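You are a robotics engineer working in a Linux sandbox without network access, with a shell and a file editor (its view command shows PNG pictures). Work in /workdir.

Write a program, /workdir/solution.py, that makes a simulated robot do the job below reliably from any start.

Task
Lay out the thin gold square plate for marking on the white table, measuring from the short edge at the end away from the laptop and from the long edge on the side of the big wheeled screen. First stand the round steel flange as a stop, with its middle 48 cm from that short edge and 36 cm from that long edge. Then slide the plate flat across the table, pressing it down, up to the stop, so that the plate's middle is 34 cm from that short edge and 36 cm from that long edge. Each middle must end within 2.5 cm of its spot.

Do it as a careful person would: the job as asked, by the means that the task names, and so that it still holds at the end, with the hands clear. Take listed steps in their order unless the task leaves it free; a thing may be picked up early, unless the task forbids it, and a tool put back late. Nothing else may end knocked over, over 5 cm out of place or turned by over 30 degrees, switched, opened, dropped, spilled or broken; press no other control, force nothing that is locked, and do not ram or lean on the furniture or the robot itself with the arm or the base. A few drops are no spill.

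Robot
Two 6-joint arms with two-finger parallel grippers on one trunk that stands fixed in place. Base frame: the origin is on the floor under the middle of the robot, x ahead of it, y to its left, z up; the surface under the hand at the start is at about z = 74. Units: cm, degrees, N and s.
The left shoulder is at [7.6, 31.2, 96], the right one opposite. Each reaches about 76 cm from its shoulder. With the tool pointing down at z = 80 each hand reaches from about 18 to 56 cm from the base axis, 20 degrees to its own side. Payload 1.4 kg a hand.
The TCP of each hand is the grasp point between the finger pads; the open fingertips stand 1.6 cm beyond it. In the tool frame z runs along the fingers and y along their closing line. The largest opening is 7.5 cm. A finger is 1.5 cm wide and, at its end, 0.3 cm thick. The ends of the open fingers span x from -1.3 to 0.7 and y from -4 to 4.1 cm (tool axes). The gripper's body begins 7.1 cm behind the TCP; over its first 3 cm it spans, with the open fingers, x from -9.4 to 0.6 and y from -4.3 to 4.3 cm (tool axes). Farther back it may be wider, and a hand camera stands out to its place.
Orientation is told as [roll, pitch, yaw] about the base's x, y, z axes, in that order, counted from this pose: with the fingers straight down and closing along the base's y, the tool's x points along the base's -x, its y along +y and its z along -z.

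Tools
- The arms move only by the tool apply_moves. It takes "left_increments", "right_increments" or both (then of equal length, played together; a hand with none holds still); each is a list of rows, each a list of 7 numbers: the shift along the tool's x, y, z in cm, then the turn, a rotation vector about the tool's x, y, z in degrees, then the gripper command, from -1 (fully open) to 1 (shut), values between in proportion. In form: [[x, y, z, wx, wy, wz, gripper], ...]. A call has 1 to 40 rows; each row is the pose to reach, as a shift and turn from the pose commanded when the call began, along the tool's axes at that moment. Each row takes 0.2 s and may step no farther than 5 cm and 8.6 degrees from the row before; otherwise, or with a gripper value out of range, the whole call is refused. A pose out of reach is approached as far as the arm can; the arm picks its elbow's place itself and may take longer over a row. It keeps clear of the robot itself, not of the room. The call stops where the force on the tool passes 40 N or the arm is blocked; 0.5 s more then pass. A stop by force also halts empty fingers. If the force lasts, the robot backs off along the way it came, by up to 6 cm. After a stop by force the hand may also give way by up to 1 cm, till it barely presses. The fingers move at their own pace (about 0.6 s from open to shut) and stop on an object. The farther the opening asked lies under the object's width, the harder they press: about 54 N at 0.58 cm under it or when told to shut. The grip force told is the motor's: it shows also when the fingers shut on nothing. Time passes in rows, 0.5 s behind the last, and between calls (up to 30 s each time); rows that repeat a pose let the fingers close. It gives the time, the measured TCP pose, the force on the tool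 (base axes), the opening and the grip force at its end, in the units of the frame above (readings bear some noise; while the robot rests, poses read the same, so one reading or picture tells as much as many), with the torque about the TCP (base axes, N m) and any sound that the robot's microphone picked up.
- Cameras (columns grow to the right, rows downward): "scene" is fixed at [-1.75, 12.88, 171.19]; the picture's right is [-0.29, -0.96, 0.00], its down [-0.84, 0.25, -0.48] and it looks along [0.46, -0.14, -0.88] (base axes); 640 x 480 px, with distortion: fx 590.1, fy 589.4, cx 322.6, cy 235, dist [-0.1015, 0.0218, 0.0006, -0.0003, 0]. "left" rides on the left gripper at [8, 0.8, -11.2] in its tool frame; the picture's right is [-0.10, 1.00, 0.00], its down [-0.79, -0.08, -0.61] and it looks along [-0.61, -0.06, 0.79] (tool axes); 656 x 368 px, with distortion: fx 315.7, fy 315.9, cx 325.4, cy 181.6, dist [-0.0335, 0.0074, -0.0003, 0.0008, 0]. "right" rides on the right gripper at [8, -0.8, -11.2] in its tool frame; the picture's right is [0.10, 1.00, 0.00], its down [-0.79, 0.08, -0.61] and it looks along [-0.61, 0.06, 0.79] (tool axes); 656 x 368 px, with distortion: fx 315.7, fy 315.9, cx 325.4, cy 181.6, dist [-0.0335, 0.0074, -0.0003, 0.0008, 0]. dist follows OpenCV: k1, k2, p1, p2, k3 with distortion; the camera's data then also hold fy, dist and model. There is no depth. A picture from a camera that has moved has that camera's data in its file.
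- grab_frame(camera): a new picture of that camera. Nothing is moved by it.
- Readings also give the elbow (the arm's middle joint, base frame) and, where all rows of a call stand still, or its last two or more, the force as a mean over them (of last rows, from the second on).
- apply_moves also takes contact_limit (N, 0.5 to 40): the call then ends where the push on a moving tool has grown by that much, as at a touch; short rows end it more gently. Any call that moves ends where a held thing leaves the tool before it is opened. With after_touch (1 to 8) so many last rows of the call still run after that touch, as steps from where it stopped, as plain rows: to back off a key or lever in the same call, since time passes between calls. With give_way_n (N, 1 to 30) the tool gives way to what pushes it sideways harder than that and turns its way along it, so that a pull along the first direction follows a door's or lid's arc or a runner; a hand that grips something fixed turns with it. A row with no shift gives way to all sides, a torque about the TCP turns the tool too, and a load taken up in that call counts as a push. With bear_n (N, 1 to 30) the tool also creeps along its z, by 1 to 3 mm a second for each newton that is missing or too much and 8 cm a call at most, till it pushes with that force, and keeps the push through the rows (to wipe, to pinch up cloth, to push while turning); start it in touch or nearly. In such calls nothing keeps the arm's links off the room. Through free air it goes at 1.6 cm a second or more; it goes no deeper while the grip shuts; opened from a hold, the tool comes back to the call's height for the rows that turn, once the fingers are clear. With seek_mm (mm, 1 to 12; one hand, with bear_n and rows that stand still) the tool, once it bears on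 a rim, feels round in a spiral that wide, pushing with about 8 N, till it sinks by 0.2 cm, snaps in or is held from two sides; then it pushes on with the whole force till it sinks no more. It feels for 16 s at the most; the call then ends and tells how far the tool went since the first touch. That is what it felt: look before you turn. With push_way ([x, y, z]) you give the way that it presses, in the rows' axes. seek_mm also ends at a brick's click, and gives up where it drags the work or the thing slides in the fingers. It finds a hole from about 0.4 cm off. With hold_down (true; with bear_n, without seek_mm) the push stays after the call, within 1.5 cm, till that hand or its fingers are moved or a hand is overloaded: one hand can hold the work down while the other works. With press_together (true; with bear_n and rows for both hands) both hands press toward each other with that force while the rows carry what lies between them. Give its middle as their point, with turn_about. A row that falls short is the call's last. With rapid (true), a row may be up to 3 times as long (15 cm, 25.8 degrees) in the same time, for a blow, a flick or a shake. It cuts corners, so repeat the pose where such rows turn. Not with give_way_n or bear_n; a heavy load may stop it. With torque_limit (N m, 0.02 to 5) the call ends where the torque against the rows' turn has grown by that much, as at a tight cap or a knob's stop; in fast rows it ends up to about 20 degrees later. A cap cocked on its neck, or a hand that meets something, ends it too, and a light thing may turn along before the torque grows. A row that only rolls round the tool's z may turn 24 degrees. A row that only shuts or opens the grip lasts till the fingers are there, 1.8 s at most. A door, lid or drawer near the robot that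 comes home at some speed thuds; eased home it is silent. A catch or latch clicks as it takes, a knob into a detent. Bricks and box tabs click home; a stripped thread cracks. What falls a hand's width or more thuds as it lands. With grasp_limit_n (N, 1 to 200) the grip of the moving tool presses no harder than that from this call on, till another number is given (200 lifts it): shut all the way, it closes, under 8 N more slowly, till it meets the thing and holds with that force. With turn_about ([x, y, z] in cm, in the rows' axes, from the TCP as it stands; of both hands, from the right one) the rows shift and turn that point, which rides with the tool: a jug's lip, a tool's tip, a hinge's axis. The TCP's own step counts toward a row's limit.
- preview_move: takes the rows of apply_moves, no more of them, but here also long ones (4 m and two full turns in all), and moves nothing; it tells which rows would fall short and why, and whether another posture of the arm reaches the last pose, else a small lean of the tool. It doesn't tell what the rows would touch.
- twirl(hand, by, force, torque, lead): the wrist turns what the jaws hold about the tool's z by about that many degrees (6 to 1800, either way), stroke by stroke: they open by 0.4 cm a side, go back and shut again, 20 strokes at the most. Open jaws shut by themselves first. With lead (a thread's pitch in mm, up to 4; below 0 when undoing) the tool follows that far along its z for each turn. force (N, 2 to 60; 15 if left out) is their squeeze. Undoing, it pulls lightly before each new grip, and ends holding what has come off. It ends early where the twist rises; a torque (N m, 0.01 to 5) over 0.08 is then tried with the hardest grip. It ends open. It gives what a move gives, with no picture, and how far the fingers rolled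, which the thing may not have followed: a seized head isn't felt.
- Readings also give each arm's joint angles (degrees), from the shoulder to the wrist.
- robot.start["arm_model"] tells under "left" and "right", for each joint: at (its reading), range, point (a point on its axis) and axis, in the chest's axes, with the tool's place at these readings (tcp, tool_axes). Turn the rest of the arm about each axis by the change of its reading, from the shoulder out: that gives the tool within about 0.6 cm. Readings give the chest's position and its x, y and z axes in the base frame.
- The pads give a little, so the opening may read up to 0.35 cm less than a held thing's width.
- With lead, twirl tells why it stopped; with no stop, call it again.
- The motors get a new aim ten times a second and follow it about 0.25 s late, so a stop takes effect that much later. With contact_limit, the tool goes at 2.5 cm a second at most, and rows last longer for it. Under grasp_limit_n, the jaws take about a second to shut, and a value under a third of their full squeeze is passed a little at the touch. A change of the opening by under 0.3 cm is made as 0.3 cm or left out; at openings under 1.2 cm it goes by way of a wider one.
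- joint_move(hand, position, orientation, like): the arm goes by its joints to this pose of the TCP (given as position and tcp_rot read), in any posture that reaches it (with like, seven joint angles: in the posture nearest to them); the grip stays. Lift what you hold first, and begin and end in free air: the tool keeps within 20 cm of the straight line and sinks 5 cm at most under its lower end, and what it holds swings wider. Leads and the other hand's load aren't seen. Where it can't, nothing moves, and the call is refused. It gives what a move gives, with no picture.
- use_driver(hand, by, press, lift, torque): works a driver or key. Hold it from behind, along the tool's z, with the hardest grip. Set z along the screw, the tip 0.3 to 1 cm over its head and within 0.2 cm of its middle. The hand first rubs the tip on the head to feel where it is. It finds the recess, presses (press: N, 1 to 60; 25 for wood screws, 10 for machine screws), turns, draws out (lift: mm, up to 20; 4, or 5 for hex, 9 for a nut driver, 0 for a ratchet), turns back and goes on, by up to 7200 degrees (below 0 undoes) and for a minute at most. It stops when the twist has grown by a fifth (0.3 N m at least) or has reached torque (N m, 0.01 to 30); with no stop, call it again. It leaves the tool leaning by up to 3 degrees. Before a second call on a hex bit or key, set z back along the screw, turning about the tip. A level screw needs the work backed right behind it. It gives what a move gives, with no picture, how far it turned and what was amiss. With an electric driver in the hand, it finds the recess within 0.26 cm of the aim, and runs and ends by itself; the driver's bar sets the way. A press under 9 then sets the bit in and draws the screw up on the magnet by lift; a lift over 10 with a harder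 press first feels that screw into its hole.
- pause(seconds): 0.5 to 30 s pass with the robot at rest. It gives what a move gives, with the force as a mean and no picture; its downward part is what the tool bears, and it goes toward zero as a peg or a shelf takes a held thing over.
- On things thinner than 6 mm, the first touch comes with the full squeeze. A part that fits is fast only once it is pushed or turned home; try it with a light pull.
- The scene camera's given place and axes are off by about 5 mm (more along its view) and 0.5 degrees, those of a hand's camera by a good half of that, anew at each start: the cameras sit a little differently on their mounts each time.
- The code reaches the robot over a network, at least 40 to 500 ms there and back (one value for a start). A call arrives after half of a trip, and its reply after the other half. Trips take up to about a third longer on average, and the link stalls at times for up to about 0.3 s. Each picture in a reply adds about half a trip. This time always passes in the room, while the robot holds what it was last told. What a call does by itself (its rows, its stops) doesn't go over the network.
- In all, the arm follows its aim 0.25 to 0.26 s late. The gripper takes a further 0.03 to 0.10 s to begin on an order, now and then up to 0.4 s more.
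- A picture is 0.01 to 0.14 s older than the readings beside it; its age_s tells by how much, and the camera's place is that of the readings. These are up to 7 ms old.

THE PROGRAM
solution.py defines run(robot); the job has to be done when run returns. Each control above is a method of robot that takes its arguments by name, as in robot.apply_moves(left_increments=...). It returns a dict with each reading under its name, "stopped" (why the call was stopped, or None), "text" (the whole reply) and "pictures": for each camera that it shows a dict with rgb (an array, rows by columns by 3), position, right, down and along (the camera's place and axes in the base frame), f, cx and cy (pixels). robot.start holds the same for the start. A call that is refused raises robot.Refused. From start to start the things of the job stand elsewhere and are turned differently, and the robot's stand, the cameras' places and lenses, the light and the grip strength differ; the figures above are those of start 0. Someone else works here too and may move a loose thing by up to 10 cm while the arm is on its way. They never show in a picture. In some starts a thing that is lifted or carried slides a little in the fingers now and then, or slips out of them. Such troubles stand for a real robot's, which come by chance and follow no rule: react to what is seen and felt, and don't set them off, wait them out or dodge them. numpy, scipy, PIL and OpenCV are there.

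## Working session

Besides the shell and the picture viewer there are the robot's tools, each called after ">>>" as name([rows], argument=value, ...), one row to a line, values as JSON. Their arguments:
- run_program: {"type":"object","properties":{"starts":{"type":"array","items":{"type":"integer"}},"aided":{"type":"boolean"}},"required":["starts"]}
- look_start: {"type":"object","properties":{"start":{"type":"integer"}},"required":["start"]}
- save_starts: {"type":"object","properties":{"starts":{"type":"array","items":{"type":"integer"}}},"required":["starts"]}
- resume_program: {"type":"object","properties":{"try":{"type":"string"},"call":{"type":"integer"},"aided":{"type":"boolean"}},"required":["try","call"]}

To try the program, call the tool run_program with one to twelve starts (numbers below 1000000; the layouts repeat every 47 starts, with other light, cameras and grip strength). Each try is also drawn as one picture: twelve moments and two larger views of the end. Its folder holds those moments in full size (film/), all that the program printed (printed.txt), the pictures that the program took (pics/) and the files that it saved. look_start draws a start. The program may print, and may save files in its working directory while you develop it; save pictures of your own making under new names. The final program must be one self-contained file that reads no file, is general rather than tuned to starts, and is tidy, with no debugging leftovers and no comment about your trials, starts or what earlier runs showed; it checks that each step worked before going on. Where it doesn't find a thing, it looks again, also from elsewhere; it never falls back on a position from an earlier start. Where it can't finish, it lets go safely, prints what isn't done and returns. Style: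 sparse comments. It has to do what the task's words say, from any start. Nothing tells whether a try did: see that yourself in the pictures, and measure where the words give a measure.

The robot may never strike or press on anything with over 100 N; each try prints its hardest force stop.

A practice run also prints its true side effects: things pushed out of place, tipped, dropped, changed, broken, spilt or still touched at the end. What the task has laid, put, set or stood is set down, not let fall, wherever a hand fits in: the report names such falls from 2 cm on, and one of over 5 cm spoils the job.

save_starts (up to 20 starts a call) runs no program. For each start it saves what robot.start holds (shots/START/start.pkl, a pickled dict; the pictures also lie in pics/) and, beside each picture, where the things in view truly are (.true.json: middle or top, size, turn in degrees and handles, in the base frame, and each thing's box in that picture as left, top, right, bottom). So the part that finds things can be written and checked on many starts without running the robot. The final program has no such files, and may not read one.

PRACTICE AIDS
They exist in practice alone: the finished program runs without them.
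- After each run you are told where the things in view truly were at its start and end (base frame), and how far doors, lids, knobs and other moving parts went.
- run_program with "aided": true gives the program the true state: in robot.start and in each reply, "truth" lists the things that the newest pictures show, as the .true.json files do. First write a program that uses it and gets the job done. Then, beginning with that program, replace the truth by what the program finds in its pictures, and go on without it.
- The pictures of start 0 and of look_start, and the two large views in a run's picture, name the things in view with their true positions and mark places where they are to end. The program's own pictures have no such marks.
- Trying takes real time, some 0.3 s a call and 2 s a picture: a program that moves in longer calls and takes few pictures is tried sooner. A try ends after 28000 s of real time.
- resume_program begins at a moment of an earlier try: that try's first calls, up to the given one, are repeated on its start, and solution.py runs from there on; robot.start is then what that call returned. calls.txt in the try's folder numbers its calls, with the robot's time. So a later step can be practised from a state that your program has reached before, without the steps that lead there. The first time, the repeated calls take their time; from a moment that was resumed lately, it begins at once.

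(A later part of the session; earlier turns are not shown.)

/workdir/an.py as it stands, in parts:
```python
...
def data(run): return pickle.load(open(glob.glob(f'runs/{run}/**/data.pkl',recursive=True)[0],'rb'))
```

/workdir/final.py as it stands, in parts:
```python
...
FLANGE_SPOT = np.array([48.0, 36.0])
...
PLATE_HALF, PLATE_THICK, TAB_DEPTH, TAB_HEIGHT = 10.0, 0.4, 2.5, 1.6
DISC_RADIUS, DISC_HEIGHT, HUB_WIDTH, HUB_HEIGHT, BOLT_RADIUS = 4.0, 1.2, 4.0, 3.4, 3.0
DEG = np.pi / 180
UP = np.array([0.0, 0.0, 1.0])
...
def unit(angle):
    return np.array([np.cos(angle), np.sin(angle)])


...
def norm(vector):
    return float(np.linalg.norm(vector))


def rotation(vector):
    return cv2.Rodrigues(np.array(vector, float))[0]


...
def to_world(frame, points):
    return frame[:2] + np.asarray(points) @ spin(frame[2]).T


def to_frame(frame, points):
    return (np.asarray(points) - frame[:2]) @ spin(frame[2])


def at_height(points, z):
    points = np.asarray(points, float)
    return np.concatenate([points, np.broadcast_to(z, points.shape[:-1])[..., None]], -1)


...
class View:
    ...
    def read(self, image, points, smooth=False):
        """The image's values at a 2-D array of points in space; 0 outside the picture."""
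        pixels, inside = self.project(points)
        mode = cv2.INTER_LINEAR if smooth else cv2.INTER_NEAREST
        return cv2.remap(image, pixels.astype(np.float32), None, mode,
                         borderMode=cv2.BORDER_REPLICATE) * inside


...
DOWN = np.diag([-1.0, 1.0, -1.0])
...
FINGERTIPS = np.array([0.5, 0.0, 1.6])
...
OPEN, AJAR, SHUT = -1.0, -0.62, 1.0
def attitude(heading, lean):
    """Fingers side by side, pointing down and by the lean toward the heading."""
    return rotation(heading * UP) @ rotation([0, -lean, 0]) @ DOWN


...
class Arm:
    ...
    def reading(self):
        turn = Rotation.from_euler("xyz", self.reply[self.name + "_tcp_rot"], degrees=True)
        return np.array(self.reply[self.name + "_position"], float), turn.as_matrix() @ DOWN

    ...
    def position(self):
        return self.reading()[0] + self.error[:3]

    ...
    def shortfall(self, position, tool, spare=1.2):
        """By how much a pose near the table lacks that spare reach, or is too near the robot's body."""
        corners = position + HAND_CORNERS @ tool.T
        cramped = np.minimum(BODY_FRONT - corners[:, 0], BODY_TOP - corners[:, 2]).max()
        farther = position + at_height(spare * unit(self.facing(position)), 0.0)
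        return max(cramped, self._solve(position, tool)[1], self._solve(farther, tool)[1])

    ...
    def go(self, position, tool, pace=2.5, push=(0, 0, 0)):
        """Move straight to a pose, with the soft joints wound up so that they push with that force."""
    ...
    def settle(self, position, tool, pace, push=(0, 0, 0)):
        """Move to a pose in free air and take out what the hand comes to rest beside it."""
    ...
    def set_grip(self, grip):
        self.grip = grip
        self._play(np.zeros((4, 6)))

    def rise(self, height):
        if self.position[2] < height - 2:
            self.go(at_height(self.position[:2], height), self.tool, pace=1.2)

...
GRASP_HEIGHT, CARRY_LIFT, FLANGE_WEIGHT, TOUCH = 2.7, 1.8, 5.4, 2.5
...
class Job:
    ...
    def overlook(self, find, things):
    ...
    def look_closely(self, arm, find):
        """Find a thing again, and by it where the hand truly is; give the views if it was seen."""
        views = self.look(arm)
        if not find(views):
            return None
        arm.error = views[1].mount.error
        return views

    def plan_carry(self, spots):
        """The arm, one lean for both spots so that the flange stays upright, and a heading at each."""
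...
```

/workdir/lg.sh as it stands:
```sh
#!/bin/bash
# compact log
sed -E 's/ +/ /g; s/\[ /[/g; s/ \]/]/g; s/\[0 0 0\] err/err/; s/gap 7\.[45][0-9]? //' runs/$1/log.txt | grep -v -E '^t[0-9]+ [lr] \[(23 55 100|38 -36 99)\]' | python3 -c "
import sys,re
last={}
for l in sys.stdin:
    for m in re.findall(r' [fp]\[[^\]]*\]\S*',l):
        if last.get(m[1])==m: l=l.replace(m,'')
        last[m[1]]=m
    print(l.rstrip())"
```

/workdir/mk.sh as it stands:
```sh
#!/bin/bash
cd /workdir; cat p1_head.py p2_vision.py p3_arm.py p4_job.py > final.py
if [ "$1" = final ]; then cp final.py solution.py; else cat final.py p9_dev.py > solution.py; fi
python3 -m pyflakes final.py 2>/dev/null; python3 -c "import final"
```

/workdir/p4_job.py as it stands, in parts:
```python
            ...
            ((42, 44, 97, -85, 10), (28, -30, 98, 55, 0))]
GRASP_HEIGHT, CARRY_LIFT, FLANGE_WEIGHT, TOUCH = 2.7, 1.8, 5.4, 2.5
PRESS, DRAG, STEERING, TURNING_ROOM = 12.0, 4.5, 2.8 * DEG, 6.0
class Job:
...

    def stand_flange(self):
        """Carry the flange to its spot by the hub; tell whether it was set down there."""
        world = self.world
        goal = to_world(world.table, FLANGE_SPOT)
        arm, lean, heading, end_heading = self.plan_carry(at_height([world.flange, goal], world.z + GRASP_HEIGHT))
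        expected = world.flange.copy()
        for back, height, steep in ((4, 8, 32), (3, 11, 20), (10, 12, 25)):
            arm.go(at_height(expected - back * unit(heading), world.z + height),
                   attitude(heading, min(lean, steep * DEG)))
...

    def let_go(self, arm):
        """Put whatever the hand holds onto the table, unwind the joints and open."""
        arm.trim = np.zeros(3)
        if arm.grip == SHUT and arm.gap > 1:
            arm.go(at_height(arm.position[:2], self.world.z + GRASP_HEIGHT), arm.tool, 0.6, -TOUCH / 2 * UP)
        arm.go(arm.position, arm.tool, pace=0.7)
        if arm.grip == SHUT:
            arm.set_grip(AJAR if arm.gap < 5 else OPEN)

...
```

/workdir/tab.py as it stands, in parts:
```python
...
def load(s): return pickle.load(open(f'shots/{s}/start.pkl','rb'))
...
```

```bash
cd /workdir && grep -B3 -A2 'passed its limit' runs/017_start{4,25}/log.txt | cut -c1-330; cat runs/017_start25/calls.txt | cut -c1-160 | head -30; python3 - <<'E'
import pickle,glob
for d in ('017_start4','017_start25','017_start23'):
    LOG,SNAP,st=pickle.load(open(f'runs/{d}/data.pkl','rb'))
    for l in LOG:
        r=l[-1]
        if r['stopped'] and 'left the tool' not in r['stopped']: print(d,r['time'],r['text'][:1500])
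E
```

```text
1 2.3 s apply_moves
2 6.9 s apply_moves
3 7.2 s grab_frame
4 7.6 s grab_frame
5 8.1 s grab_frame
6 13.8 s apply_moves
7 14.0 s grab_frame
8 14.5 s grab_frame
9 16.4 s apply_moves
10 16.7 s grab_frame
11 17.2 s grab_frame
12 21.6 s apply_moves
13 21.8 s grab_frame
14 22.3 s grab_frame
15 22.8 s grab_frame
16 27.3 s apply_moves
17 27.6 s grab_frame
18 28.2 s grab_frame
19 30.4 s apply_moves
20 32.5 s apply_moves
21 34.3 s apply_moves
22 36.9 s apply_moves
23 38.1 s apply_moves
24 40.0 s apply_moves
25 41.4 s apply_moves
26 45.9 s apply_moves
27 46.1 s grab_frame
28 46.6 s grab_frame
29 47.1 s grab_frame
30 51.6 s apply_moves
017_start23 20.8 time: 20.8
left_position: [34.31, 25.65, 77.56]
left_tcp_rot: [-0.8, -28.2, -4.6]
left_wrist_force: [0.7, 0.9, 0.7]
left_wrist_torque: [0.12, 0.06, -0.02]
left_finger_gap: 6.12
left_gripper_force: 0.1
left_joint angles: [8.9, 11.5, 0.0, 148.8, -8.5, 91.2, 3.8]
left_elbow: [13.19, 28.92, 121.89]
right_position: [37.89, -35.94, 99.37]
right_tcp_rot: [-0.6, -7.7, 90.1]
right_wrist_force: [0.7, 0.1, -0.3]
right_wrist_torque: [-0.01, 0.0, 0.02]
right_finger_gap: 7.49
right_gripper_force: 0.0
right_joint angles: [-6.8, 10.5, 0.0, 89.0, 80.8, 82.3, -96.9]
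right_elbow: [12.71, -30.81, 121.99]
left joints allow a turn about the tool's z of: [130.0, -120.0]
chest position: [0.01, -0.01, 96.0]
chest axes: [[1.0, 0.0, 0.0], [0.0, 1.0, 0.0], [0.0, 0.0, 1.0]]
stops so far: 1, the hardest at 40 N
stopped in row 7 (left hand): the force on the tool passed its limit at 40 N (the readings are from after the stop); the commanded pose is now the measured one
```

```bash
cd /workdir && python3 - <<'E'
import pickle,glob,re
for d in sorted(glob.glob('runs/01[0-7]_*')):
    try: LOG,SNAP,st=pickle.load(open(f'{d}/data.pkl','rb'))
    except: continue
    prev=None;pt=0
    for l in LOG:
        r=l[-1]
        m=re.findall('stops so far.*',r['text'])
        if m and m!=prev: print(d,pt,r['time'],m, r['stopped'])
        prev=m;pt=r['time']
E
./lg.sh 017_start4 | sed -n '48,70p' | cut -c1-200;  ./lg.sh 017_start25 | sed -n '50,80p' | cut -c1-200
```

```text
runs/017_start23 18.7 20.8 ['stops so far: 1, the hardest at 40 N'] stopped in row 7 (left hand): the force on the tool passed its limit at 40 N (the readings are from after the stop); the commanded pose is now the measured one
runs/017_start25 83.5 86.8 ['stops so far: 1, the hardest at 42 N'] None
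runs/017_start4 51.7 55.1 ['stops so far: 1, the hardest at 40 N'] None
t98 r [48.1 -6. 75.9] h28 l15 [5 2 -12] err [-0.2 -0.1 -0.2] [-1 0 0] F [-5 -1 11] p[47.1 -5.3 74.4]-168/0
 #16 find_plate True F [47.94 36.22] P [33.77 35.38] 0.1 99098845:0 09075502:0 [0.1 -0.6 -0.2 -1.1 2.4 -1.4] 0.1s
t100 r [48.2 -6. 75.9] h28 l15 [5 1 -12] err [-0.3 -0.1 -0.2] [-1 0 0] F [-6 0 12]
 #17 find_plate True F [47.94 36.22] P [33.77 35.39] 0.1 89098835:0 09075502:0 [0. -0.6 -0.2 -1.1 2.4 -1.4] 0.0s
t101 r [48.3 -6.1 75.9] h28 l15 [6 1 -12] err [0.6 -0. -0.1] [0 -1 0] F [-8 -2 10] f[61.2 -2.8 75.3]73/0 p[47.4 -5.2 74.4]-169/0
 #18 find_plate True F [47.94 36.22] P [34.08 35.36] 0.1 99097844:0 09064501:0 [0. -0.6 -0.2 -1. 2.4 -1.4] 0.0s
t103 r [48.8 -6.1 75.8] h28 l16 err [-0. 0.2 0.2] [0 0 0] F [7 3 1]
t104 r [48.8 -5.9 81.9] h28 l16 err [-0.2 -0. -0.7] [0 1 0] F [0 0 -3]
 #19 find_plate True F [47.94 36.22] P [34.1 35.34] 0.1 89098894:0 49000000:0 90093994:0 0.1s
 #20 find_flange True F [48.03 36.23] P [34.1 35.34] 0.1 89098894:7 49000000:0 90093994:0 0.1s
 grip 1.0 3.84 [66.7 9.9 77.3] f[66.1 10.5 76.3]117/0
t127 l [66.7 9.9 79.1] h-18 l40 [0 0 5] err [0.1 0.1 -0.] [0 1 0] F [6 -1 -6] gap 3.84 f[66.1 10.7 77.6]117/1
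t128 l [65.7 10.2 79.1] h-18 l40 [0 0 5] err [-0.4 0.2 -1.2] [1 2 0] F [12 -4 -8] gap 3.84 f[64.3 11.3 76.7]117/2
t130 l [65.7 10.2 79.1] h-18 l40 [0 0 5] err [-0. 0. -0.4] [0 1 0] F [-6 2 -6] gap 3.84 f[64.8 11.1 77.6]117/1
t131 l [65.7 10.2 77.3] h-18 l40 [0 0 5] err [0. 0. 0.1] [0 1 0] F [-9 3 -3] gap 3.84 f[64.8 11.1 76.3]117/1
t134 l [65.8 10.3 77.] h-19 l39 [0 0 -1] err [0.1 -0.2 0.2] [0 0 0] F [2 0 2] gap 3.84 f[65.1 11. 76.3]117/0
t136 l [65.9 10. 77.2] h-19 l39 err [-0. 0. 0.1] [0 0 0] F [-13 4 0] gap 3.84
 grip -0.62 6.04 [65.9 10. 77.4]
t139 l [65.9 10. 82.3] h-19 l39 err [-0. 0.1 -0.6] [0 0 0] F [-2 1 -2] gap 6.04
 #15 find_plate True F [48.7 35.23] P [17.78 34.25] 0.0 99099995:0 99000182:0 99045795:0 0.1s
 #16 find_flange True F [48. 35.8] P [17.78 34.25] 0.0 99099995:7 99000182:5 99045795:0 0.1s
t152 l [37.7 -1.8 80.4] h-28 l15 err [-0. -0.2 0.1] [-1 0 -1] F [-5 5 0]
 #17 find_plate True F [48. 35.8] P [17.76 34.29] 0.0 99096394:0 49008930:0 [-0.4 -1.7 0.2 -3.4 -3.3 -1.9] 0.1s
 #18 find_flange True F [48.01 35.8] P [17.76 34.29] 0.0 99096394:7 0.0s
t156 l [37.7 -1.8 76.4] h-28 l15 err [0. -0. 0.4] [0 0 0] F [-3 1 1]
t158 l [37.7 -1.8 76.4] h-28 l15 [0 0 -12] err [-0.1 0. 0.2] [0 0 0] F [-2 2 13]
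t162 l [42.2 0.3 76.4] h-28 l15 [4 2 -12] err [0.4 -0.3 0.1] [0 -1 0] F [-8 2 12] p[41.9 1.9 75.4]-159/0
 #19 find_plate True F [48.01 35.8] P [22.91 34.18] 0.7 99093493:0 09007752:0 [-0.5 -1.8 0.2 -3.5 -3.6 -2.2] 0.1s
t165 l [46.9 2.2 76.4] h-29 l15 [4 2 -12] err [0.5 -0.7 0.2] [-1 -1 1] F [-8 1 13] p[46.9 3.5 75.4]-159/0
 #20 find_plate True F [48.01 35.8] P [28.22 33.89] 0.3 99093492:0 06007753:0 [-0.3 -1.8 0.2 -3.3 -3.8 -2.3] 0.1s
t169 l [51.1 4.4 76.4] h-29 l15 [3 3 -12] err [0.6 -0.6 0.5] [-1 -1 0] F [-9 -1 13] p[51.7 5.6 75.4]-160/0
 #21 find_plate True F [48.01 35.8] P [33.46 34.23] 0.1 99092593:0 06006851:0 [0.3 -1.9 -0.1 -3.1 -3.7 -2.4] 0.1s
t172 l [52. 5.1 76.4] h-29 l15 [1 4 -12] err [-0. -0.5 0.6] [-1 0 1] F [-1 -5 14] f[65.2 11. 76.3]117/0 p[52.1 6.2 75.4]-159/0
 #22 find_plate True F [48.01 35.8] P [33.96 34.62] 0.4 99092593:0 06006751:0 [0.5 -2. -0.2 -3.3 -3.7 -2.4] 0.1s
t174 l [51.9 5.4 76.4] h-30 l15 [-1 5 -12] err [0. -0.7 0.5] [-1 0 1] F [2 -8 12]
 #23 find_plate True F [48.01 35.8] P [33.96 34.62] 0.3 99092693:0 09005753:0 [0.5 -2.1 -0.2 -3.3 -4.1 -2.4] 0.1s
t176 l [51.8 5.4 76.4] h-30 l15 [-1 6 -12] err [0. -0.1 0.5] [-1 0 1] F [1 -6 13] f[65.3 11.1 76.3]117/0 p[52. 6.6 75.4]-160/0
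 #24 find_plate True F [48.01 35.8] P [34.07 35.03] 0.2 99091692:0 06006750:0 [0.6 -2.1 -0.1 -3.5 -4.2 -2.3] 0.1s
t181 l [51.9 5.3 76.9] h-29 l15 err [-0. -0.4 0.3] [0 0 0] F [-1 2 1]
t183 l [51.8 4.9 82.3] h-29 l16 err [-0. -0.1 -0.2] [0 0 0] F [14 -6 -1]
 #25 find_plate True F [48.01 35.8] P [34.07 35.01] 0.0 99096994:0 99005002:0 99050092:0 0.1s
```

```bash
cd /workdir && cat > t10.py <<'E'


def run(robot):
    import re
    job = Job(robot); world = job.world
    job.overlook(world.survey, "x"); job.scene.free = False
    goal = to_world(world.table, FLANGE_SPOT)
    rng = np.random.default_rng(1)
    for i in range(60):
        variant = i % 2
        if i % 6 == 0:
            for _ in range(3):
                arm, lean, h0, _ = job.plan_carry(at_height([world.flange, goal], world.z + GRASP_HEIGHT))
                e = world.flange.copy()
                arm.go(at_height(world.flange - 4 * unit(h0), world.z + 8), attitude(h0, min(lean, 32 * DEG)))
                v = job.look_closely(arm, world.find_flange)
                if v and v[1].marks is not None and norm(e - world.flange) < 2: break
                job.overlook(world.find_both, 'x')
        heading = h0 + rng.uniform(-12, 12) * DEG
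        tool, hub, arm.grip = attitude(heading, lean), world.flange + 0.4 * unit(heading), AJAR
        arm.settle(at_height(hub, world.z + 5.5), tool, 1.2)
        ok = arm.go(at_height(hub, world.z + GRASP_HEIGHT), tool, (0.6, 0.35)[variant], -TOUCH * UP)
        if not ok: print(i, variant, 'descend', arm.reply['stopped'][:90])
        if variant:
            arm.grip = SHUT
            arm.reply = robot.apply_moves(**{arm.name + '_increments': [[0] * 6 + [float(g)] for g in [*np.linspace(AJAR, 0.1, 8)[1:], 1, 1]]})
            if arm.reply['stopped']: arm.command = arm.reading()
        else:
            arm.set_grip(SHUT)
        if arm.reply['stopped']: print(i, variant, 'shut', arm.gap, arm.reply['stopped'][:90])
        arm.set_grip(AJAR)
        if arm.reply['stopped']: print(i, variant, 'open', arm.gap, arm.reply['stopped'][:90])
        arm.go(at_height(hub, world.z + 5.5), tool, 1.2)
E
cat final.py t10.py > solution.py
```

```text
(no output)
```

>>> run_program(starts=[4,23,25,16], aided=true)

```text
start 4: the program ran to its end; ended at 637 s after 375 calls; force stops 1, the hardest at 40 N; side effects: none; picture: runs/018_start4/film.png
truly, at the start (base frame, cm): steel flange middle [39.2, 18.2, 75.3], turned 103.0 degrees; window table top [89.6, 6.8, 73.6], turned -169.0 degrees; build plate middle [31.6, -9.5, 74.4], turned -169.0 degrees
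truly, at the end (base frame, cm): steel flange middle [49.9, 34.2, 75.3], turned 78.0 degrees; window table top [89.6, 6.8, 73.6], turned -169.0 degrees; build plate middle [31.6, -9.5, 74.4], turned -169.0 degrees
12 0 descend stopped in row 8 (right hand): the force on the tool passed its limit at 40 N (the reading
23 1 shut 0.0 stopped in row 9 (left hand): the held thing left the tool; the commanded pose is now the

start 23: the program ran to its end; ended at 717 s after 358 calls; force stops 2, the hardest at 94 N; side effects: none; picture: runs/018_start23/film.png
truly, at the start (base frame, cm): steel flange middle [34.7, 25.6, 76.5], turned 117.0 degrees; window table top [88.0, 19.1, 74.8], turned -163.0 degrees; build plate middle [31.7, -2.7, 75.6], turned -163.0 degrees
truly, at the end (base frame, cm): steel flange middle [53.2, 30.2, 76.5], turned 73.0 degrees; window table top [88.0, 19.1, 74.8], turned -163.0 degrees; build plate middle [31.7, -2.7, 75.6], turned -163.0 degrees; remote control middle [82.8, 9.7, 75.6], turned -84.0 degrees; computer mouse middle [90.8, 36.7, 76.7], turned -164.0 degrees
1 1 shut 4.98 stopped in row 3 (left hand): the held thing left the tool; the commanded pose is now the 
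14 0 shut 4.33 stopped in row 1 (left hand): the force on the tool passed its limit at 40 N (the readings
43 1 open 6.08 stopped in row 1 (left hand): the force on the tool passed its limit at 94 N (the readings

start 25: the program ran to its end; ended at 683 s after 343 calls; force stops 1, the hardest at 40 N; side effects: none; picture: runs/018_start25/film.png
truly, at the start (base frame, cm): steel flange middle [49.0, 24.2, 76.3], turned 123.0 degrees; window table top [91.8, 25.4, 74.6], turned -160.0 degrees; build plate middle [37.0, 0.2, 75.4], turned -160.0 degrees
truly, at the end (base frame, cm): steel flange middle [57.3, 16.8, 76.3], turned 140.0 degrees; window table top [91.8, 25.4, 74.6], turned -160.0 degrees; build plate middle [37.0, 0.2, 75.4], turned -160.0 degrees; remote control middle [87.2, 15.7, 75.4], turned -81.0 degrees
52 0 shut 3.88 stopped in row 1 (left hand): the force on the tool passed its limit at 40 N (the readings

start 16: the program ran to its end; ended at 778 s after 364 calls; force stops 0; side effects: flange s1 is still touched; picture: runs/018_start16/film.png
truly, at the start (base frame, cm): steel flange middle [46.8, 7.9, 76.1], turned -96.0 degrees; window table top [89.2, 7.6, 74.4], turned -168.0 degrees; build plate middle [31.4, -9.7, 75.2], turned -168.0 degrees
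truly, at the end (base frame, cm): steel flange middle [47.9, 17.8, 76.1], turned -106.0 degrees; window table top [89.2, 7.6, 74.4], turned -168.0 degrees; build plate middle [31.4, -9.7, 75.2], turned -168.0 degrees; remote control middle [83.3, -1.4, 75.2], turned -89.0 degrees
```

```bash
cd /workdir; cat > x5.py <<'E'
from final import *
import pickle,glob
R=[]
for d in sorted(glob.glob('runs/01[0-357]_*')+glob.glob('runs/016_*')):
    try: LOG,SNAP,st=pickle.load(open(f'{d}/data.pkl','rb'))
    except: continue
    if d.endswith('016_start4'): continue
    z=SNAP[-1][5][3];o=[]
    for i,(n,p,T,push,cmd,err,r) in enumerate(LOG):
        if abs(push[2]+2.5)<.01:
            tool=rotation(err[3:])@Rotation.from_euler('xyz',r[n+'_tcp_rot'],degrees=True).as_matrix()@DOWN
            pos=r[n+'_position']+err[:3]
            low=min((pos+tool@[.5,y,1.6])[2] for y in(-3.1,3.1))-z
            pr=LOG[i-1];free=(pr[-1][n+'_position']+pr[5][:3]-pr[1])[2]
            lean=np.arccos(-tool[2,2])/DEG
            o.append('%s%.0f:%.2f(%.0f,%.1f)'%(n[0],lean,low,r[n+'_wrist_force'][2],free));R.append((lean,low,r[n+'_wrist_force'][2],free))
    print(d[5:],*o)
R=np.array(R);print(len(R),R.mean(0),R.std(0),R.min(0),R.max(0)); print(np.polyfit(R[:,0],R[:,1],1))
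E
python3 x5.py
```

```text
010_start0
010_start10
010_start21
010_start78
011_start0 l41:1.06(6,0.0) l41:1.11(5,-0.1) l42:1.07(5,-0.0) l42:1.07(7,0.0) l41:1.08(6,0.1)
011_start10 l31:1.28(10,-0.1)
011_start2 l36:1.19(7,0.0) l36:1.16(7,0.2)
011_start21 r49:0.83(4,-0.4)
011_start22 l24:1.67(14,-0.1)
011_start36 l40:1.43(8,-0.1)
011_start39 l49:1.03(5,0.0) l49:1.04(4,0.0) l49:1.00(4,0.0)
011_start44 l42:1.18(7,0.1) r51:1.33(6,-0.9) r49:1.39(3,0.0) r50:1.25(5,0.2)
012_start0 l27:1.39(6,-0.0) l26:1.38(7,0.1) l27:1.42(9,-0.2) l27:1.37(7,0.1) l27:1.36(7,0.4) l27:1.34(8,0.3) l44:1.09(5,-0.2) l44:1.07(5,0.1) l44:1.08(5,-0.1) l44:1.05(6,-0.1) l44:1.06(7,0.1) l44:1.07(4,-0.1)
012_start10 l26:1.29(10,-0.2) l27:1.30(8,0.2) l27:1.28(9,-0.3) l26:1.29(10,0.1) l27:1.26(10,0.0) l27:1.28(10,-0.0) l45:1.19(8,-0.1) l45:1.15(7,-0.2) l44:1.15(8,-0.1) l44:1.20(7,-0.1) l44:1.16(8,-0.2) l44:1.19(6,-0.2)
012_start2 l27:1.43(8,0.1) l27:1.32(8,0.1) l27:1.46(8,-0.1) l27:1.46(6,0.0) l27:1.46(7,-0.3) l27:1.34(6,0.3) l44:1.21(6,-0.3) l44:1.26(6,0.2) l44:1.26(6,-0.2) l44:1.23(7,0.0) l44:1.23(7,-0.4) l44:1.17(6,-0.1)
012_start39 l27:1.18(7,0.1) l27:1.19(6,0.2) l27:1.27(7,-0.2) l26:1.16(7,0.2) l26:1.16(7,-0.2) l27:1.18(6,0.2) l44:1.19(7,-0.2) l44:1.05(6,-0.1) l44:1.09(8,-0.4) l44:1.03(6,-0.1) l44:1.03(6,-0.1) l44:1.05(5,-0.1)
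013_start10 l31:1.30(10,-0.2)
013_start29 l49:0.94(5,-0.0)
013_start34 l24:1.36(8,-0.0)
013_start36 l40:1.42(8,-0.1)
013_start39 l49:1.04(4,0.1) r49:0.80(3,1.0) r49:0.80(3,0.5)
013_start44 l42:1.18(5,0.1) r50:1.36(4,-0.5) r50:1.35(3,0.3) r50:1.33(1,0.7)
013_start6 l32:1.57(10,-0.0)
015_start29 l59:0.90(6,-0.9) l49:0.91(3,0.1)
016_start1 l24:1.50(7,0.1) l24:1.36(9,0.1)
016_start11 r39:1.28(9,0.0)
016_start12 l50:1.24(5,-0.1)
016_start13 l24:1.61(10,0.2) l23:1.38(9,-0.0) l24:1.38(7,-0.2)
016_start14 l28:1.28(8,0.1) l28:1.37(8,-0.0) l28:1.32(9,0.1)
016_start15 l40:1.29(8,-0.1)
016_start3 l44:1.79(8,0.2)
016_start5 l29:1.25(10,0.0)
016_start7 l24:1.46(7,-0.0) l24:1.36(9,-0.1) l24:1.32(8,0.0)
016_start8 l35:1.48(11,-0.1)
016_start9 l24:1.43(10,0.0)
017_start16 r34:1.72(9,0.1)
017_start17 l48:1.69(6,0.1)
017_start18 l24:1.47(8,0.1) l24:1.28(9,0.1) l24:1.45(10,0.2)
017_start19 l28:1.21(10,0.0)
017_start20 l39:1.33(8,-0.1)
017_start23 l28:1.49(1,-0.2) l29:1.37(18,-0.1)
017_start24 l40:1.45(8,0.1)
017_start25 l39:1.05(8,-0.3) l39:0.97(7,-0.1) l39:1.08(7,0.0) l39:1.42(5,0.2)
017_start26 l34:1.32(8,-0.0) l39:1.39(3,0.1)
017_start27 l40:1.47(9,-0.1)
017_start28 l40:1.67(9,-0.3) l39:1.52(7,0.4)
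017_start4 r33:1.00(6,0.0) r33:1.00(5,0.3)
119 [ 3.65610565e+01  1.25839470e+00  7.00504202e+00 -1.39995841e-02] [9.2836837  0.19220472 2.34201123 0.23625966] [23.40780129  0.79750796  0.7        -0.92259454] [59.38904471  1.79297784 18.          0.96277565]
[-0.01004435  1.62562658]
```

```bash
cd /workdir && python3 - <<'E'
s=open('p4_job.py').read()
s=s.replace("GRASP_HEIGHT, CARRY_LIFT, FLANGE_WEIGHT, TOUCH = 2.7, 1.8, 5.4, 2.5",
"GRASP_HEIGHT, DISC_CLEARANCE, CARRY_LIFT, FLANGE_WEIGHT, TOUCH = 3.4, 0.65, 1.8, 5.4, 1.3")
s=s.replace('''        tool, hub, arm.grip = attitude(heading, lean), world.flange + 0.4 * unit(heading), AJAR
        if not (arm.settle(at_height(hub, world.z + 5.5), tool, 1.2)
                and arm.go(at_height(hub, world.z + GRASP_HEIGHT), tool, 0.6, -TOUCH * UP)):
            return False
''','''        tool, arm.grip = attitude(heading, lean), AJAR
        hub = self.at_hub(world.flange - 0.3 * unit(heading), tool)
        if not (arm.settle(hub + 2.2 * UP, tool, 1.2) and arm.go(hub, tool, 0.5)):
            return False
''')
s=s.replace('''    def stand_flange(self):''','''    def at_hub(self, point, tool):
        """The hand's place over a point, with the fingertips clear of the disc and its bolt holes."""
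        return at_height(point, self.world.z + DISC_HEIGHT + DISC_CLEARANCE - (tool @ FINGERTIPS)[2])

    def stand_flange(self):''')
s=s.replace("arm.go(at_height(arm.position[:2], self.world.z + GRASP_HEIGHT), arm.tool, 0.6, -TOUCH / 2 * UP)",
"arm.go(self.at_hub(arm.position[:2], arm.tool) - 0.3 * UP, arm.tool, 0.6, -TOUCH * UP)")
open('p4_job.py','w').write(s)
E
./mk.sh
cat > t10.py <<'E'


def run(robot):
    job = Job(robot); world = job.world
    job.overlook(world.survey, "x"); job.scene.free = False
    goal = to_world(world.table, FLANGE_SPOT)
    rng = np.random.default_rng(1); out = []
    def fz(arm):
        t = [t for t in arm.reply.get('truth', []) if t['name'] == 'steel flange']
        return (t[0]['foot_top_z'][0], t[0]['tilt']) if t else (np.nan, np.nan)
    for i in range(24):
        off = (-0.3, -1.1, 0.5, -1.7)[i % 4]; dz = (0, 0.5)[i // 4 % 2]
        for _ in range(3):
            arm, lean, h0, _ = job.plan_carry(at_height([world.flange, goal], world.z + GRASP_HEIGHT))
            if i >= 16: lean = 50 * DEG if lean < 38 * DEG else 25 * DEG
            e = world.flange.copy()
            arm.go(at_height(world.flange - 4 * unit(h0), world.z + 8), attitude(h0, min(lean, 32 * DEG)))
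            v = job.look_closely(arm, world.find_flange)
            if v and v[1].marks is not None and norm(e - world.flange) < 2: break
            job.overlook(world.find_both, 'x')
        heading = h0
        tool, arm.grip = attitude(heading, lean), AJAR
        hub = job.at_hub(world.flange + off * unit(heading), tool) + dz * UP
        if arm.shortfall(hub, tool, 0) > .5: continue
        def chk(n):
            if arm.reply['stopped'] and 'left the' not in arm.reply['stopped']: print(i, n, arm.gap, arm.reply['stopped'][:90])
        arm.settle(hub + 2.2 * UP, tool, 1.2); arm.go(hub, tool, 0.5); chk('down')
        ez = arm.position[2] - hub[2]; F = arm.reply[arm.name + '_wrist_force'][2]
        arm.set_grip(SHUT); chk('shut'); z0 = fz(arm)[0]; g = arm.gap
        arm.go(arm.position + CARRY_LIFT * UP, tool, 0.7, FLANGE_WEIGHT * UP); chk('lift')
        z1, tilt = fz(arm)
        out.append(f"l{lean/DEG:.0f} o{off} dz{dz}: " + (f"ok ez{ez:.1f} F{F:.0f} up{z1-z0:.1f} t{tilt:.0f}" if abs(arm.gap - 4) < .6 else f"LOST{g:.1f}"))
        if abs(arm.gap - 4) < .6: arm.go(hub, tool, .5, FLANGE_WEIGHT * UP)
        job.let_go(arm); chk('open'); arm.rise(world.z + 8)
    print(' | '.join(out))
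E
cat final.py t10.py > solution.py
```

```text
(no output)
```

>>> run_program(starts=[4,23,21,16], aided=true)

```text
start 4: the program ran to its end; ended at 426 s after 285 calls; force stops 0; side effects: none; picture: runs/019_start4/film.png
truly, at the start (base frame, cm): steel flange middle [39.2, 18.2, 75.3], turned 103.0 degrees; window table top [89.6, 6.8, 73.6], turned -169.0 degrees; build plate middle [31.6, -9.5, 74.4], turned -169.0 degrees
truly, at the end (base frame, cm): steel flange middle [41.3, 11.3, 75.3], turned 96.0 degrees; window table top [89.6, 6.8, 73.6], turned -169.0 degrees; build plate middle [31.6, -9.5, 74.4], turned -169.0 degrees
l35 o-0.3 dz0: ok ez0.3 F2 up0.5 t1 | l35 o-1.1 dz0: ok ez0.2 F2 up0.6 t1 | l35 o0.5 dz0: LOST0.0 | l35 o-1.7 dz0: ok ez0.3 F3 up0.4 t1 | l35 o-0.3 dz0.5: ok ez0.3 F2 up0.7 t0 | l35 o-1.1 dz0.5: ok ez0.2 F2 up0.6 t1 | l35 o0.5 dz0.5: LOST3.8 | l35 o-1.7 dz0.5: ok ez0.1 F2 up0.5 t0 | l35 o-0.3 dz0: ok ez0.4 F2 up0.7 t1 | l35 o-1.1 dz0: ok ez0.3 F2 up0.7 t1 | l35 o0.5 dz0: ok ez0.2 F3 up0.7 t0 | l35 o-1.7 dz0: ok ez0.1 F1 up0.4 t1 | l35 o-0.3 dz0.5: ok ez0.2 F1 up0.6 t1 | l35 o-1.1 dz0.5: ok ez0.1 F1 up0.5 t1 | l35 o0.5 dz0.5: LOST0.0 | l35 o-1.7 dz0.5: LOST3.8 | l50 o-0.3 dz0: ok ez0.1 F2 up0.6 t1 | l50 o-1.1 dz0: ok ez0.2 F3 up0.5 t1 | l50 o0.5 dz0: ok ez0.2 F2 up0.7 t0 | l50 o-1.7 dz0: ok ez0.2 F2 up0.6 t1 | l50 o-0.3 dz0.5: ok ez0.1 F3 up0.7 t1 | l50 o-1.1 dz0.5: ok ez0.2 F2 up0.5 t1 | l50 o0.5 dz0.5: LOST0.0 | l50 o-1.7 dz0.5: ok ez0.2 F3 up0.4 t1

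start 23: the program ran to its end; ended at 291 s after 191 calls; force stops 0; side effects: none; picture: runs/019_start23/film.png
truly, at the start (base frame, cm): steel flange middle [34.7, 25.6, 76.5], turned 117.0 degrees; window table top [88.0, 19.1, 74.8], turned -163.0 degrees; build plate middle [31.7, -2.7, 75.6], turned -163.0 degrees
truly, at the end (base frame, cm): steel flange middle [33.8, 26.7, 76.5], turned 125.0 degrees; window table top [88.0, 19.1, 74.8], turned -163.0 degrees; build plate middle [31.7, -2.7, 75.6], turned -163.0 degrees
l30 o-0.3 dz0: ok ez-0.2 F-0 up1.4 t0 | l30 o-1.1 dz0: ok ez-0.1 F2 up1.3 t1 | l30 o0.5 dz0: ok ez-0.0 F4 up1.5 t0 | l30 o-0.3 dz0.5: ok ez-0.1 F4 up1.4 t1 | l30 o-1.1 dz0.5: ok ez-0.0 F3 up1.3 t1 | l30 o0.5 dz0.5: ok ez-0.1 F3 up1.4 t1 | l30 o-0.3 dz0: ok ez-0.1 F3 up1.4 t0 | l30 o-1.1 dz0: ok ez-0.2 F5 up1.3 t0 | l30 o0.5 dz0: ok ez-0.1 F2 up1.4 t0 | l30 o-0.3 dz0.5: ok ez-0.1 F3 up1.3 t1 | l30 o0.5 dz0.5: ok ez-0.2 F2 up1.4 t0 | l50 o0.5 dz0: LOST0.0 | l50 o0.5 dz0.5: LOST0.0

start 21: the program ran to its end; ended at 465 s after 300 calls; force stops 0; side effects: none; picture: runs/019_start21/film.png
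truly, at the start (base frame, cm): steel flange middle [53.8, 23.5, 74.9], turned -123.0 degrees; window table top [96.4, 6.4, 73.2], turned -171.0 degrees; build plate middle [37.7, -7.4, 74.0], turned -171.0 degrees
truly, at the end (base frame, cm): steel flange middle [51.5, 36.2, 74.9], turned -128.0 degrees; window table top [96.4, 6.4, 73.2], turned -171.0 degrees; build plate middle [37.7, -7.4, 74.0], turned -171.0 degrees
l50 o-0.3 dz0: ok ez-0.1 F3 up1.2 t0 | l50 o-1.1 dz0: ok ez-0.0 F5 up0.9 t0 | l50 o0.5 dz0: ok ez-0.2 F2 up1.3 t0 | l50 o-1.7 dz0: ok ez-0.1 F4 up0.9 t0 | l50 o-0.3 dz0.5: ok ez-0.2 F2 up1.1 t0 | l50 o-1.1 dz0.5: ok ez-0.1 F1 up0.8 t1 | l50 o0.5 dz0.5: ok ez0.0 F2 up1.0 t0 | l50 o-1.7 dz0.5: ok ez-0.1 F4 up0.9 t0 | l53 o-0.3 dz0: ok ez0.0 F3 up1.1 t0 | l53 o-1.1 dz0: ok ez-0.1 F2 up0.9 t1 | l53 o0.5 dz0: ok ez-0.0 F3 up0.9 t1 | l53 o-1.7 dz0: ok ez-0.1 F4 up0.8 t1 | l53 o-0.3 dz0.5: ok ez-0.1 F3 up1.0 t0 | l53 o-1.1 dz0.5: ok ez-0.2 F4 up0.9 t1 | l53 o0.5 dz0.5: ok ez-0.1 F4 up1.1 t0 | l53 o-1.7 dz0.5: ok ez-0.1 F4 up0.9 t0 | l25 o-0.3 dz0: ok ez0.0 F2 up0.9 t0 | l25 o-1.1 dz0: ok ez0.1 F1 up0.7 t1 | l25 o0.5 dz0: ok ez0.1 F1 up0.9 t0 | l25 o-1.7 dz0: ok ez0.1 F2 up0.6 t1 | l25 o-0.3 dz0.5: ok ez0.1 F2 up0.9 t1 | l25 o-1.1 dz0.5: ok ez0.1 F1 up0.9 t1 | l25 o0.5 dz0.5: ok ez0.2 F2 up1.0 t1 | l25 o-1.7 dz0.5: ok ez-0.1 F2 up0.7 t1

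start 16: the program ran to its end; ended at 580 s after 297 calls; force stops 0; side effects: none; picture: runs/019_start16/film.png
truly, at the start (base frame, cm): steel flange middle [46.8, 7.9, 76.1], turned -96.0 degrees; window table top [89.2, 7.6, 74.4], turned -168.0 degrees; build plate middle [31.4, -9.7, 75.2], turned -168.0 degrees
truly, at the end (base frame, cm): steel flange middle [41.5, 9.9, 76.1], turned -85.0 degrees; window table top [89.2, 7.6, 74.4], turned -168.0 degrees; build plate middle [31.4, -9.7, 75.2], turned -168.0 degrees; remote control middle [83.3, -1.4, 75.2], turned -89.0 degrees
l35 o-0.3 dz0: ok ez-0.0 F2 up0.2 t1 | l35 o-1.1 dz0: ok ez-0.1 F1 up0.4 t1 | l35 o0.5 dz0: ok ez0.4 F1 up0.5 t1 | l35 o-1.7 dz0: ok ez0.3 F4 up0.3 t1 | l35 o-0.3 dz0.5: ok ez0.2 F2 up0.4 t1 | l35 o-1.1 dz0.5: ok ez0.2 F2 up0.4 t1 | l30 o0.5 dz0.5: ok ez0.1 F1 up0.5 t1 | l30 o-1.7 dz0.5: ok ez0.4 F3 up0.4 t1 | l30 o-0.3 dz0: ok ez0.4 F2 up0.5 t1 | l30 o-1.1 dz0: ok ez0.5 F3 up0.3 t2 | l30 o0.5 dz0: ok ez0.2 F2 up0.4 t1 | l30 o-1.7 dz0: ok ez0.3 F2 up0.2 t1 | l30 o-0.3 dz0.5: ok ez0.2 F2 up0.5 t1 | l30 o-1.1 dz0.5: ok ez0.3 F2 up0.2 t2 | l30 o0.5 dz0.5: ok ez0.3 F2 up0.5 t1 | l30 o-1.7 dz0.5: ok ez0.2 F2 up0.4 t1 | l50 o-0.3 dz0: ok ez0.2 F1 up0.7 t1 | l50 o-1.1 dz0: ok ez0.1 F3 up0.5 t2 | l50 o0.5 dz0: LOST3.8 | l50 o-1.7 dz0: ok ez-0.0 F2 up0.3 t2 | l50 o-0.3 dz0.5: ok ez-0.0 F1 up0.4 t2 | l50 o-1.1 dz0.5: ok ez-0.1 F2 up0.6 t1 | l50 o0.5 dz0.5: ok ez0.3 F2 up0.7 t0 | l50 o-1.7 dz0.5: ok ez0.2 F3 up0.2 t1
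```

```bash
cd /workdir; python3 - <<'E'
s=open('p4_job.py').read()
a=s.index("        tool, arm.grip = attitude(heading, lean), AJAR"); b=s.index("    def let_go")
s=s[:a]+'''        tool, arm.grip = attitude(heading, lean), AJAR
        hub = self.at_hub(world.flange - 0.7 * unit(heading), tool)
        if not (arm.settle(hub + 2.2 * UP, tool, 1.2) and arm.go(hub, tool, 0.5)):
            return False
        arm.set_grip(SHUT)
        offset = (arm.position[:2] - world.flange) @ unit(heading) * unit(end_heading)
        placed = self.carry(arm, tool, at_height(goal + offset, arm.position[2]), attitude(end_heading, lean))
        self.let_go(arm)
        return placed

    def carry(self, arm, tool, place, end_tool):
        """Lift the flange just over what lies on the way; tell whether it stayed in the fingers."""
        path = to_frame(self.world.plate, np.linspace(self.world.flange, place[:2], 30))
        lift = UP * (CARRY_LIFT + TAB_HEIGHT * (np.linalg.norm(path - [0, PLATE_HALF], axis=1).min() < 10))
        above, weight = arm.position + lift, FLANGE_WEIGHT * UP

        def holding():
            return abs(arm.gap - HUB_WIDTH) < 0.6

        for pull in (weight, 1.35 * weight):
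            if not (holding() and arm.go(above, tool, 0.7, pull)):
                return False
            if arm.position[2] > above[2] - 0.8:
                break
        return (holding() and arm.settle(place + lift, end_tool, 1.2, weight)
                and holding() and arm.go(place, end_tool, 0.5, weight) and holding())

'''+s[b:]
open('p4_job.py','w').write(s)
E
./mk.sh
```

```text
(no output)
```

>>> run_program(starts=[30,31,32,33,35,37,38,40,41,42,43,45], aided=true)

```text
start 30: the program ran to its end; ended at 101 s after 59 calls; force stops 0; side effects: none; picture: runs/020_start30/film.png
truly, at the start (base frame, cm): steel flange middle [54.5, 18.9, 76.6], turned 130.0 degrees; window table top [95.0, 13.9, 74.9], turned -163.0 degrees; build plate middle [38.9, -8.3, 75.7], turned -163.0 degrees
truly, at the end (base frame, cm): steel flange middle [67.9, 1.3, 76.6], turned 110.0 degrees; window table top [95.0, 13.9, 74.9], turned -163.0 degrees; build plate middle [54.4, -2.4, 75.7], turned -163.0 degrees
The flange is 48.4 cm from the short edge and 36.0 cm from the long edge.
The plate is 34.3 cm from the short edge and 35.4 cm from the long edge.

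start 31: the program ran to its end; ended at 79 s after 46 calls; force stops 0; side effects: none; picture: runs/020_start31/film.png
truly, at the start (base frame, cm): steel flange middle [25.6, 4.9, 74.8], turned -149.0 degrees; window table top [42.8, 47.2, 73.2], turned -78.0 degrees; build plate middle [59.3, -10.8, 73.9], turned -78.0 degrees; remote control middle [51.7, 41.2, 74.0], turned 1.0 degrees; computer mouse middle [25.5, 51.7, 75.0], turned -79.0 degrees
truly, at the end (base frame, cm): steel flange middle [53.2, 19.2, 74.8], turned -95.0 degrees; window table top [42.8, 47.2, 73.2], turned -78.0 degrees; build plate middle [55.1, 5.4, 73.9], turned -78.0 degrees; computer mouse middle [25.5, 51.7, 75.0], turned -79.0 degrees; remote control middle [51.7, 41.2, 74.0], turned 1.0 degrees; laptop lid middle [33.1, 95.2, 86.1], turned to 12.0 degrees (shut -89.0, open 12.0)
truly, parts that move: laptop lid turns from -89 (shut) to 12 (open) degrees: 12 at the start, 12 to 12 on the way, 12 at the end
The flange is 48.4 cm from the short edge and 35.6 cm from the long edge.
The plate is 34.5 cm from the short edge and 35.3 cm from the long edge.

start 32: the program ran to its end; ended at 99 s after 67 calls; force stops 0; side effects: none; picture: runs/020_start32/film.png
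truly, at the start (base frame, cm): steel flange middle [55.2, 23.1, 75.0], turned 143.0 degrees; window table top [90.5, 14.0, 73.3], turned -166.0 degrees; build plate middle [33.1, -4.4, 74.1], turned -166.0 degrees
truly, at the end (base frame, cm): steel flange middle [62.4, 3.2, 75.0], turned 127.0 degrees; window table top [90.5, 14.0, 73.3], turned -166.0 degrees; build plate middle [48.7, 0.4, 74.1], turned -166.0 degrees
The flange is 48.3 cm from the short edge and 35.9 cm from the long edge.
The plate is 34.2 cm from the short edge and 35.2 cm from the long edge.

start 33: the program ran to its end; ended at 108 s after 65 calls; force stops 0; side effects: none; picture: runs/020_start33/film.png
truly, at the start (base frame, cm): steel flange middle [41.7, 21.8, 75.1], turned -145.0 degrees; window table top [93.3, 7.8, 73.4], turned -170.0 degrees; build plate middle [34.9, -7.2, 74.2], turned -170.0 degrees
truly, at the end (base frame, cm): steel flange middle [64.1, -0.6, 75.1], turned -169.0 degrees; build plate middle [50.4, -3.4, 74.2], turned -170.0 degrees
The flange is 47.7 cm from the short edge and 36.9 cm from the long edge.
The plate is 33.7 cm from the short edge and 35.3 cm from the long edge.

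start 35: the program ran to its end; ended at 118 s after 59 calls; force stops 0; side effects: none; picture: runs/020_start35/film.png
truly, at the start (base frame, cm): steel flange middle [46.7, 26.9, 75.1], turned 24.0 degrees; window table top [90.3, 19.2, 73.4], turned -161.0 degrees; build plate middle [34.9, -4.7, 74.2], turned -161.0 degrees
truly, at the end (base frame, cm): steel flange middle [63.3, 5.8, 75.1], turned -2.0 degrees; window table top [90.3, 19.2, 73.4], turned -161.0 degrees; build plate middle [50.0, 1.6, 74.2], turned -161.0 degrees
The flange is 48.0 cm from the short edge and 36.2 cm from the long edge.
The plate is 34.0 cm from the short edge and 35.3 cm from the long edge.

start 37: the program ran to its end; ended at 110 s after 63 calls; force stops 0; side effects: none; picture: runs/020_start37/film.png
truly, at the start (base frame, cm): steel flange middle [42.3, 18.7, 75.1], turned -96.0 degrees; window table top [91.2, 5.5, 73.4], turned -169.0 degrees; build plate middle [33.1, -10.7, 74.2], turned -169.0 degrees
truly, at the end (base frame, cm): steel flange middle [62.3, -3.6, 75.1], turned -124.0 degrees; window table top [91.2, 5.5, 73.4], turned -169.0 degrees; build plate middle [48.8, -6.6, 74.2], turned -169.0 degrees
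The flange is 47.8 cm from the short edge and 36.7 cm from the long edge.
The plate is 33.9 cm from the short edge and 35.2 cm from the long edge.

start 38: the program ran to its end; ended at 84 s after 53 calls; force stops 0; side effects: none; picture: runs/020_start38/film.png
truly, at the start (base frame, cm): steel flange middle [47.4, 25.1, 75.0], turned 105.0 degrees; window table top [86.7, 18.0, 73.3], turned -163.0 degrees; build plate middle [30.3, -3.6, 74.1], turned -163.0 degrees
truly, at the end (base frame, cm): steel flange middle [59.0, 6.0, 75.0], turned 83.0 degrees; window table top [86.7, 18.0, 73.3], turned -163.0 degrees; build plate middle [45.5, 2.4, 74.1], turned -163.0 degrees
The flange is 48.1 cm from the short edge and 36.4 cm from the long edge.
The plate is 34.1 cm from the short edge and 35.6 cm from the long edge.

start 40: the program ran to its end; ended at 81 s after 59 calls; force stops 0; side effects: none; picture: runs/020_start40/film.png
truly, at the start (base frame, cm): steel flange middle [44.2, 22.9, 76.6], turned 63.0 degrees; window table top [90.0, 6.6, 75.0], turned -168.0 degrees; build plate middle [32.1, -10.3, 75.7], turned -168.0 degrees
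truly, at the end (base frame, cm): steel flange middle [61.7, -3.0, 76.6], turned 43.0 degrees; window table top [90.0, 6.6, 75.0], turned -168.0 degrees; build plate middle [48.0, -5.8, 75.7], turned -168.0 degrees
The flange is 48.2 cm from the short edge and 36.5 cm from the long edge.
The plate is 34.2 cm from the short edge and 35.4 cm from the long edge.

start 41: the program ran to its end; ended at 75 s after 51 calls; force stops 0; side effects: none; picture: runs/020_start41/film.png
truly, at the start (base frame, cm): steel flange middle [43.2, 20.5, 75.5], turned 146.0 degrees; window table top [91.8, 9.7, 73.8], turned -170.0 degrees; build plate middle [33.3, -4.8, 74.6], turned -170.0 degrees
truly, at the end (base frame, cm): steel flange middle [62.9, 1.1, 75.5], turned 135.0 degrees; window table top [91.8, 9.7, 73.8], turned -170.0 degrees; build plate middle [49.1, -1.0, 74.6], turned -171.0 degrees
The flange is 47.9 cm from the short edge and 36.3 cm from the long edge.
The plate is 34.0 cm from the short edge and 35.4 cm from the long edge.

start 42: the program ran to its end; ended at 84 s after 54 calls; force stops 0; side effects: none; picture: runs/020_start42/film.png
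truly, at the start (base frame, cm): steel flange middle [52.2, 31.1, 75.2], turned 178.0 degrees; window table top [93.0, 26.0, 73.5], turned -159.0 degrees; build plate middle [38.4, 0.1, 74.3], turned -159.0 degrees
truly, at the end (base frame, cm): steel flange middle [66.3, 12.4, 75.2], turned 160.0 degrees; window table top [93.0, 26.0, 73.5], turned -159.0 degrees; build plate middle [53.4, 7.3, 74.3], turned -161.0 degrees
The flange is 48.4 cm from the short edge and 36.8 cm from the long edge.
The plate is 34.3 cm from the short edge and 35.5 cm from the long edge.

start 43: the program ran to its end; ended at 77 s after 48 calls; force stops 0; side effects: none; picture: runs/020_start43/film.png
truly, at the start (base frame, cm): steel flange middle [46.5, 15.5, 76.1], turned 174.0 degrees; window table top [90.5, 11.0, 74.4], turned -167.0 degrees; build plate middle [33.0, -7.0, 75.2], turned -167.0 degrees
truly, at the end (base frame, cm): steel flange middle [62.3, 0.6, 76.1], turned 167.0 degrees; window table top [90.5, 11.0, 74.4], turned -167.0 degrees; build plate middle [48.6, -2.4, 75.2], turned -167.0 degrees
The flange is 48.1 cm from the short edge and 36.2 cm from the long edge.
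The plate is 34.0 cm from the short edge and 35.2 cm from the long edge.

start 45: the program ran to its end; ended at 100 s after 59 calls; force stops 0; side effects: none; picture: runs/020_start45/film.png
truly, at the start (base frame, cm): steel flange middle [45.7, 20.2, 76.4], turned 176.0 degrees; window table top [88.3, 7.1, 74.7], turned -170.0 degrees; build plate middle [29.9, -7.9, 75.5], turned -170.0 degrees
truly, at the end (base frame, cm): steel flange middle [59.3, -1.5, 76.4], turned 149.0 degrees; window table top [88.3, 7.1, 74.7], turned -170.0 degrees; build plate middle [45.6, -3.9, 75.5], turned -170.0 degrees
The flange is 47.7 cm from the short edge and 36.5 cm from the long edge.
The plate is 33.8 cm from the short edge and 35.4 cm from the long edge.
```

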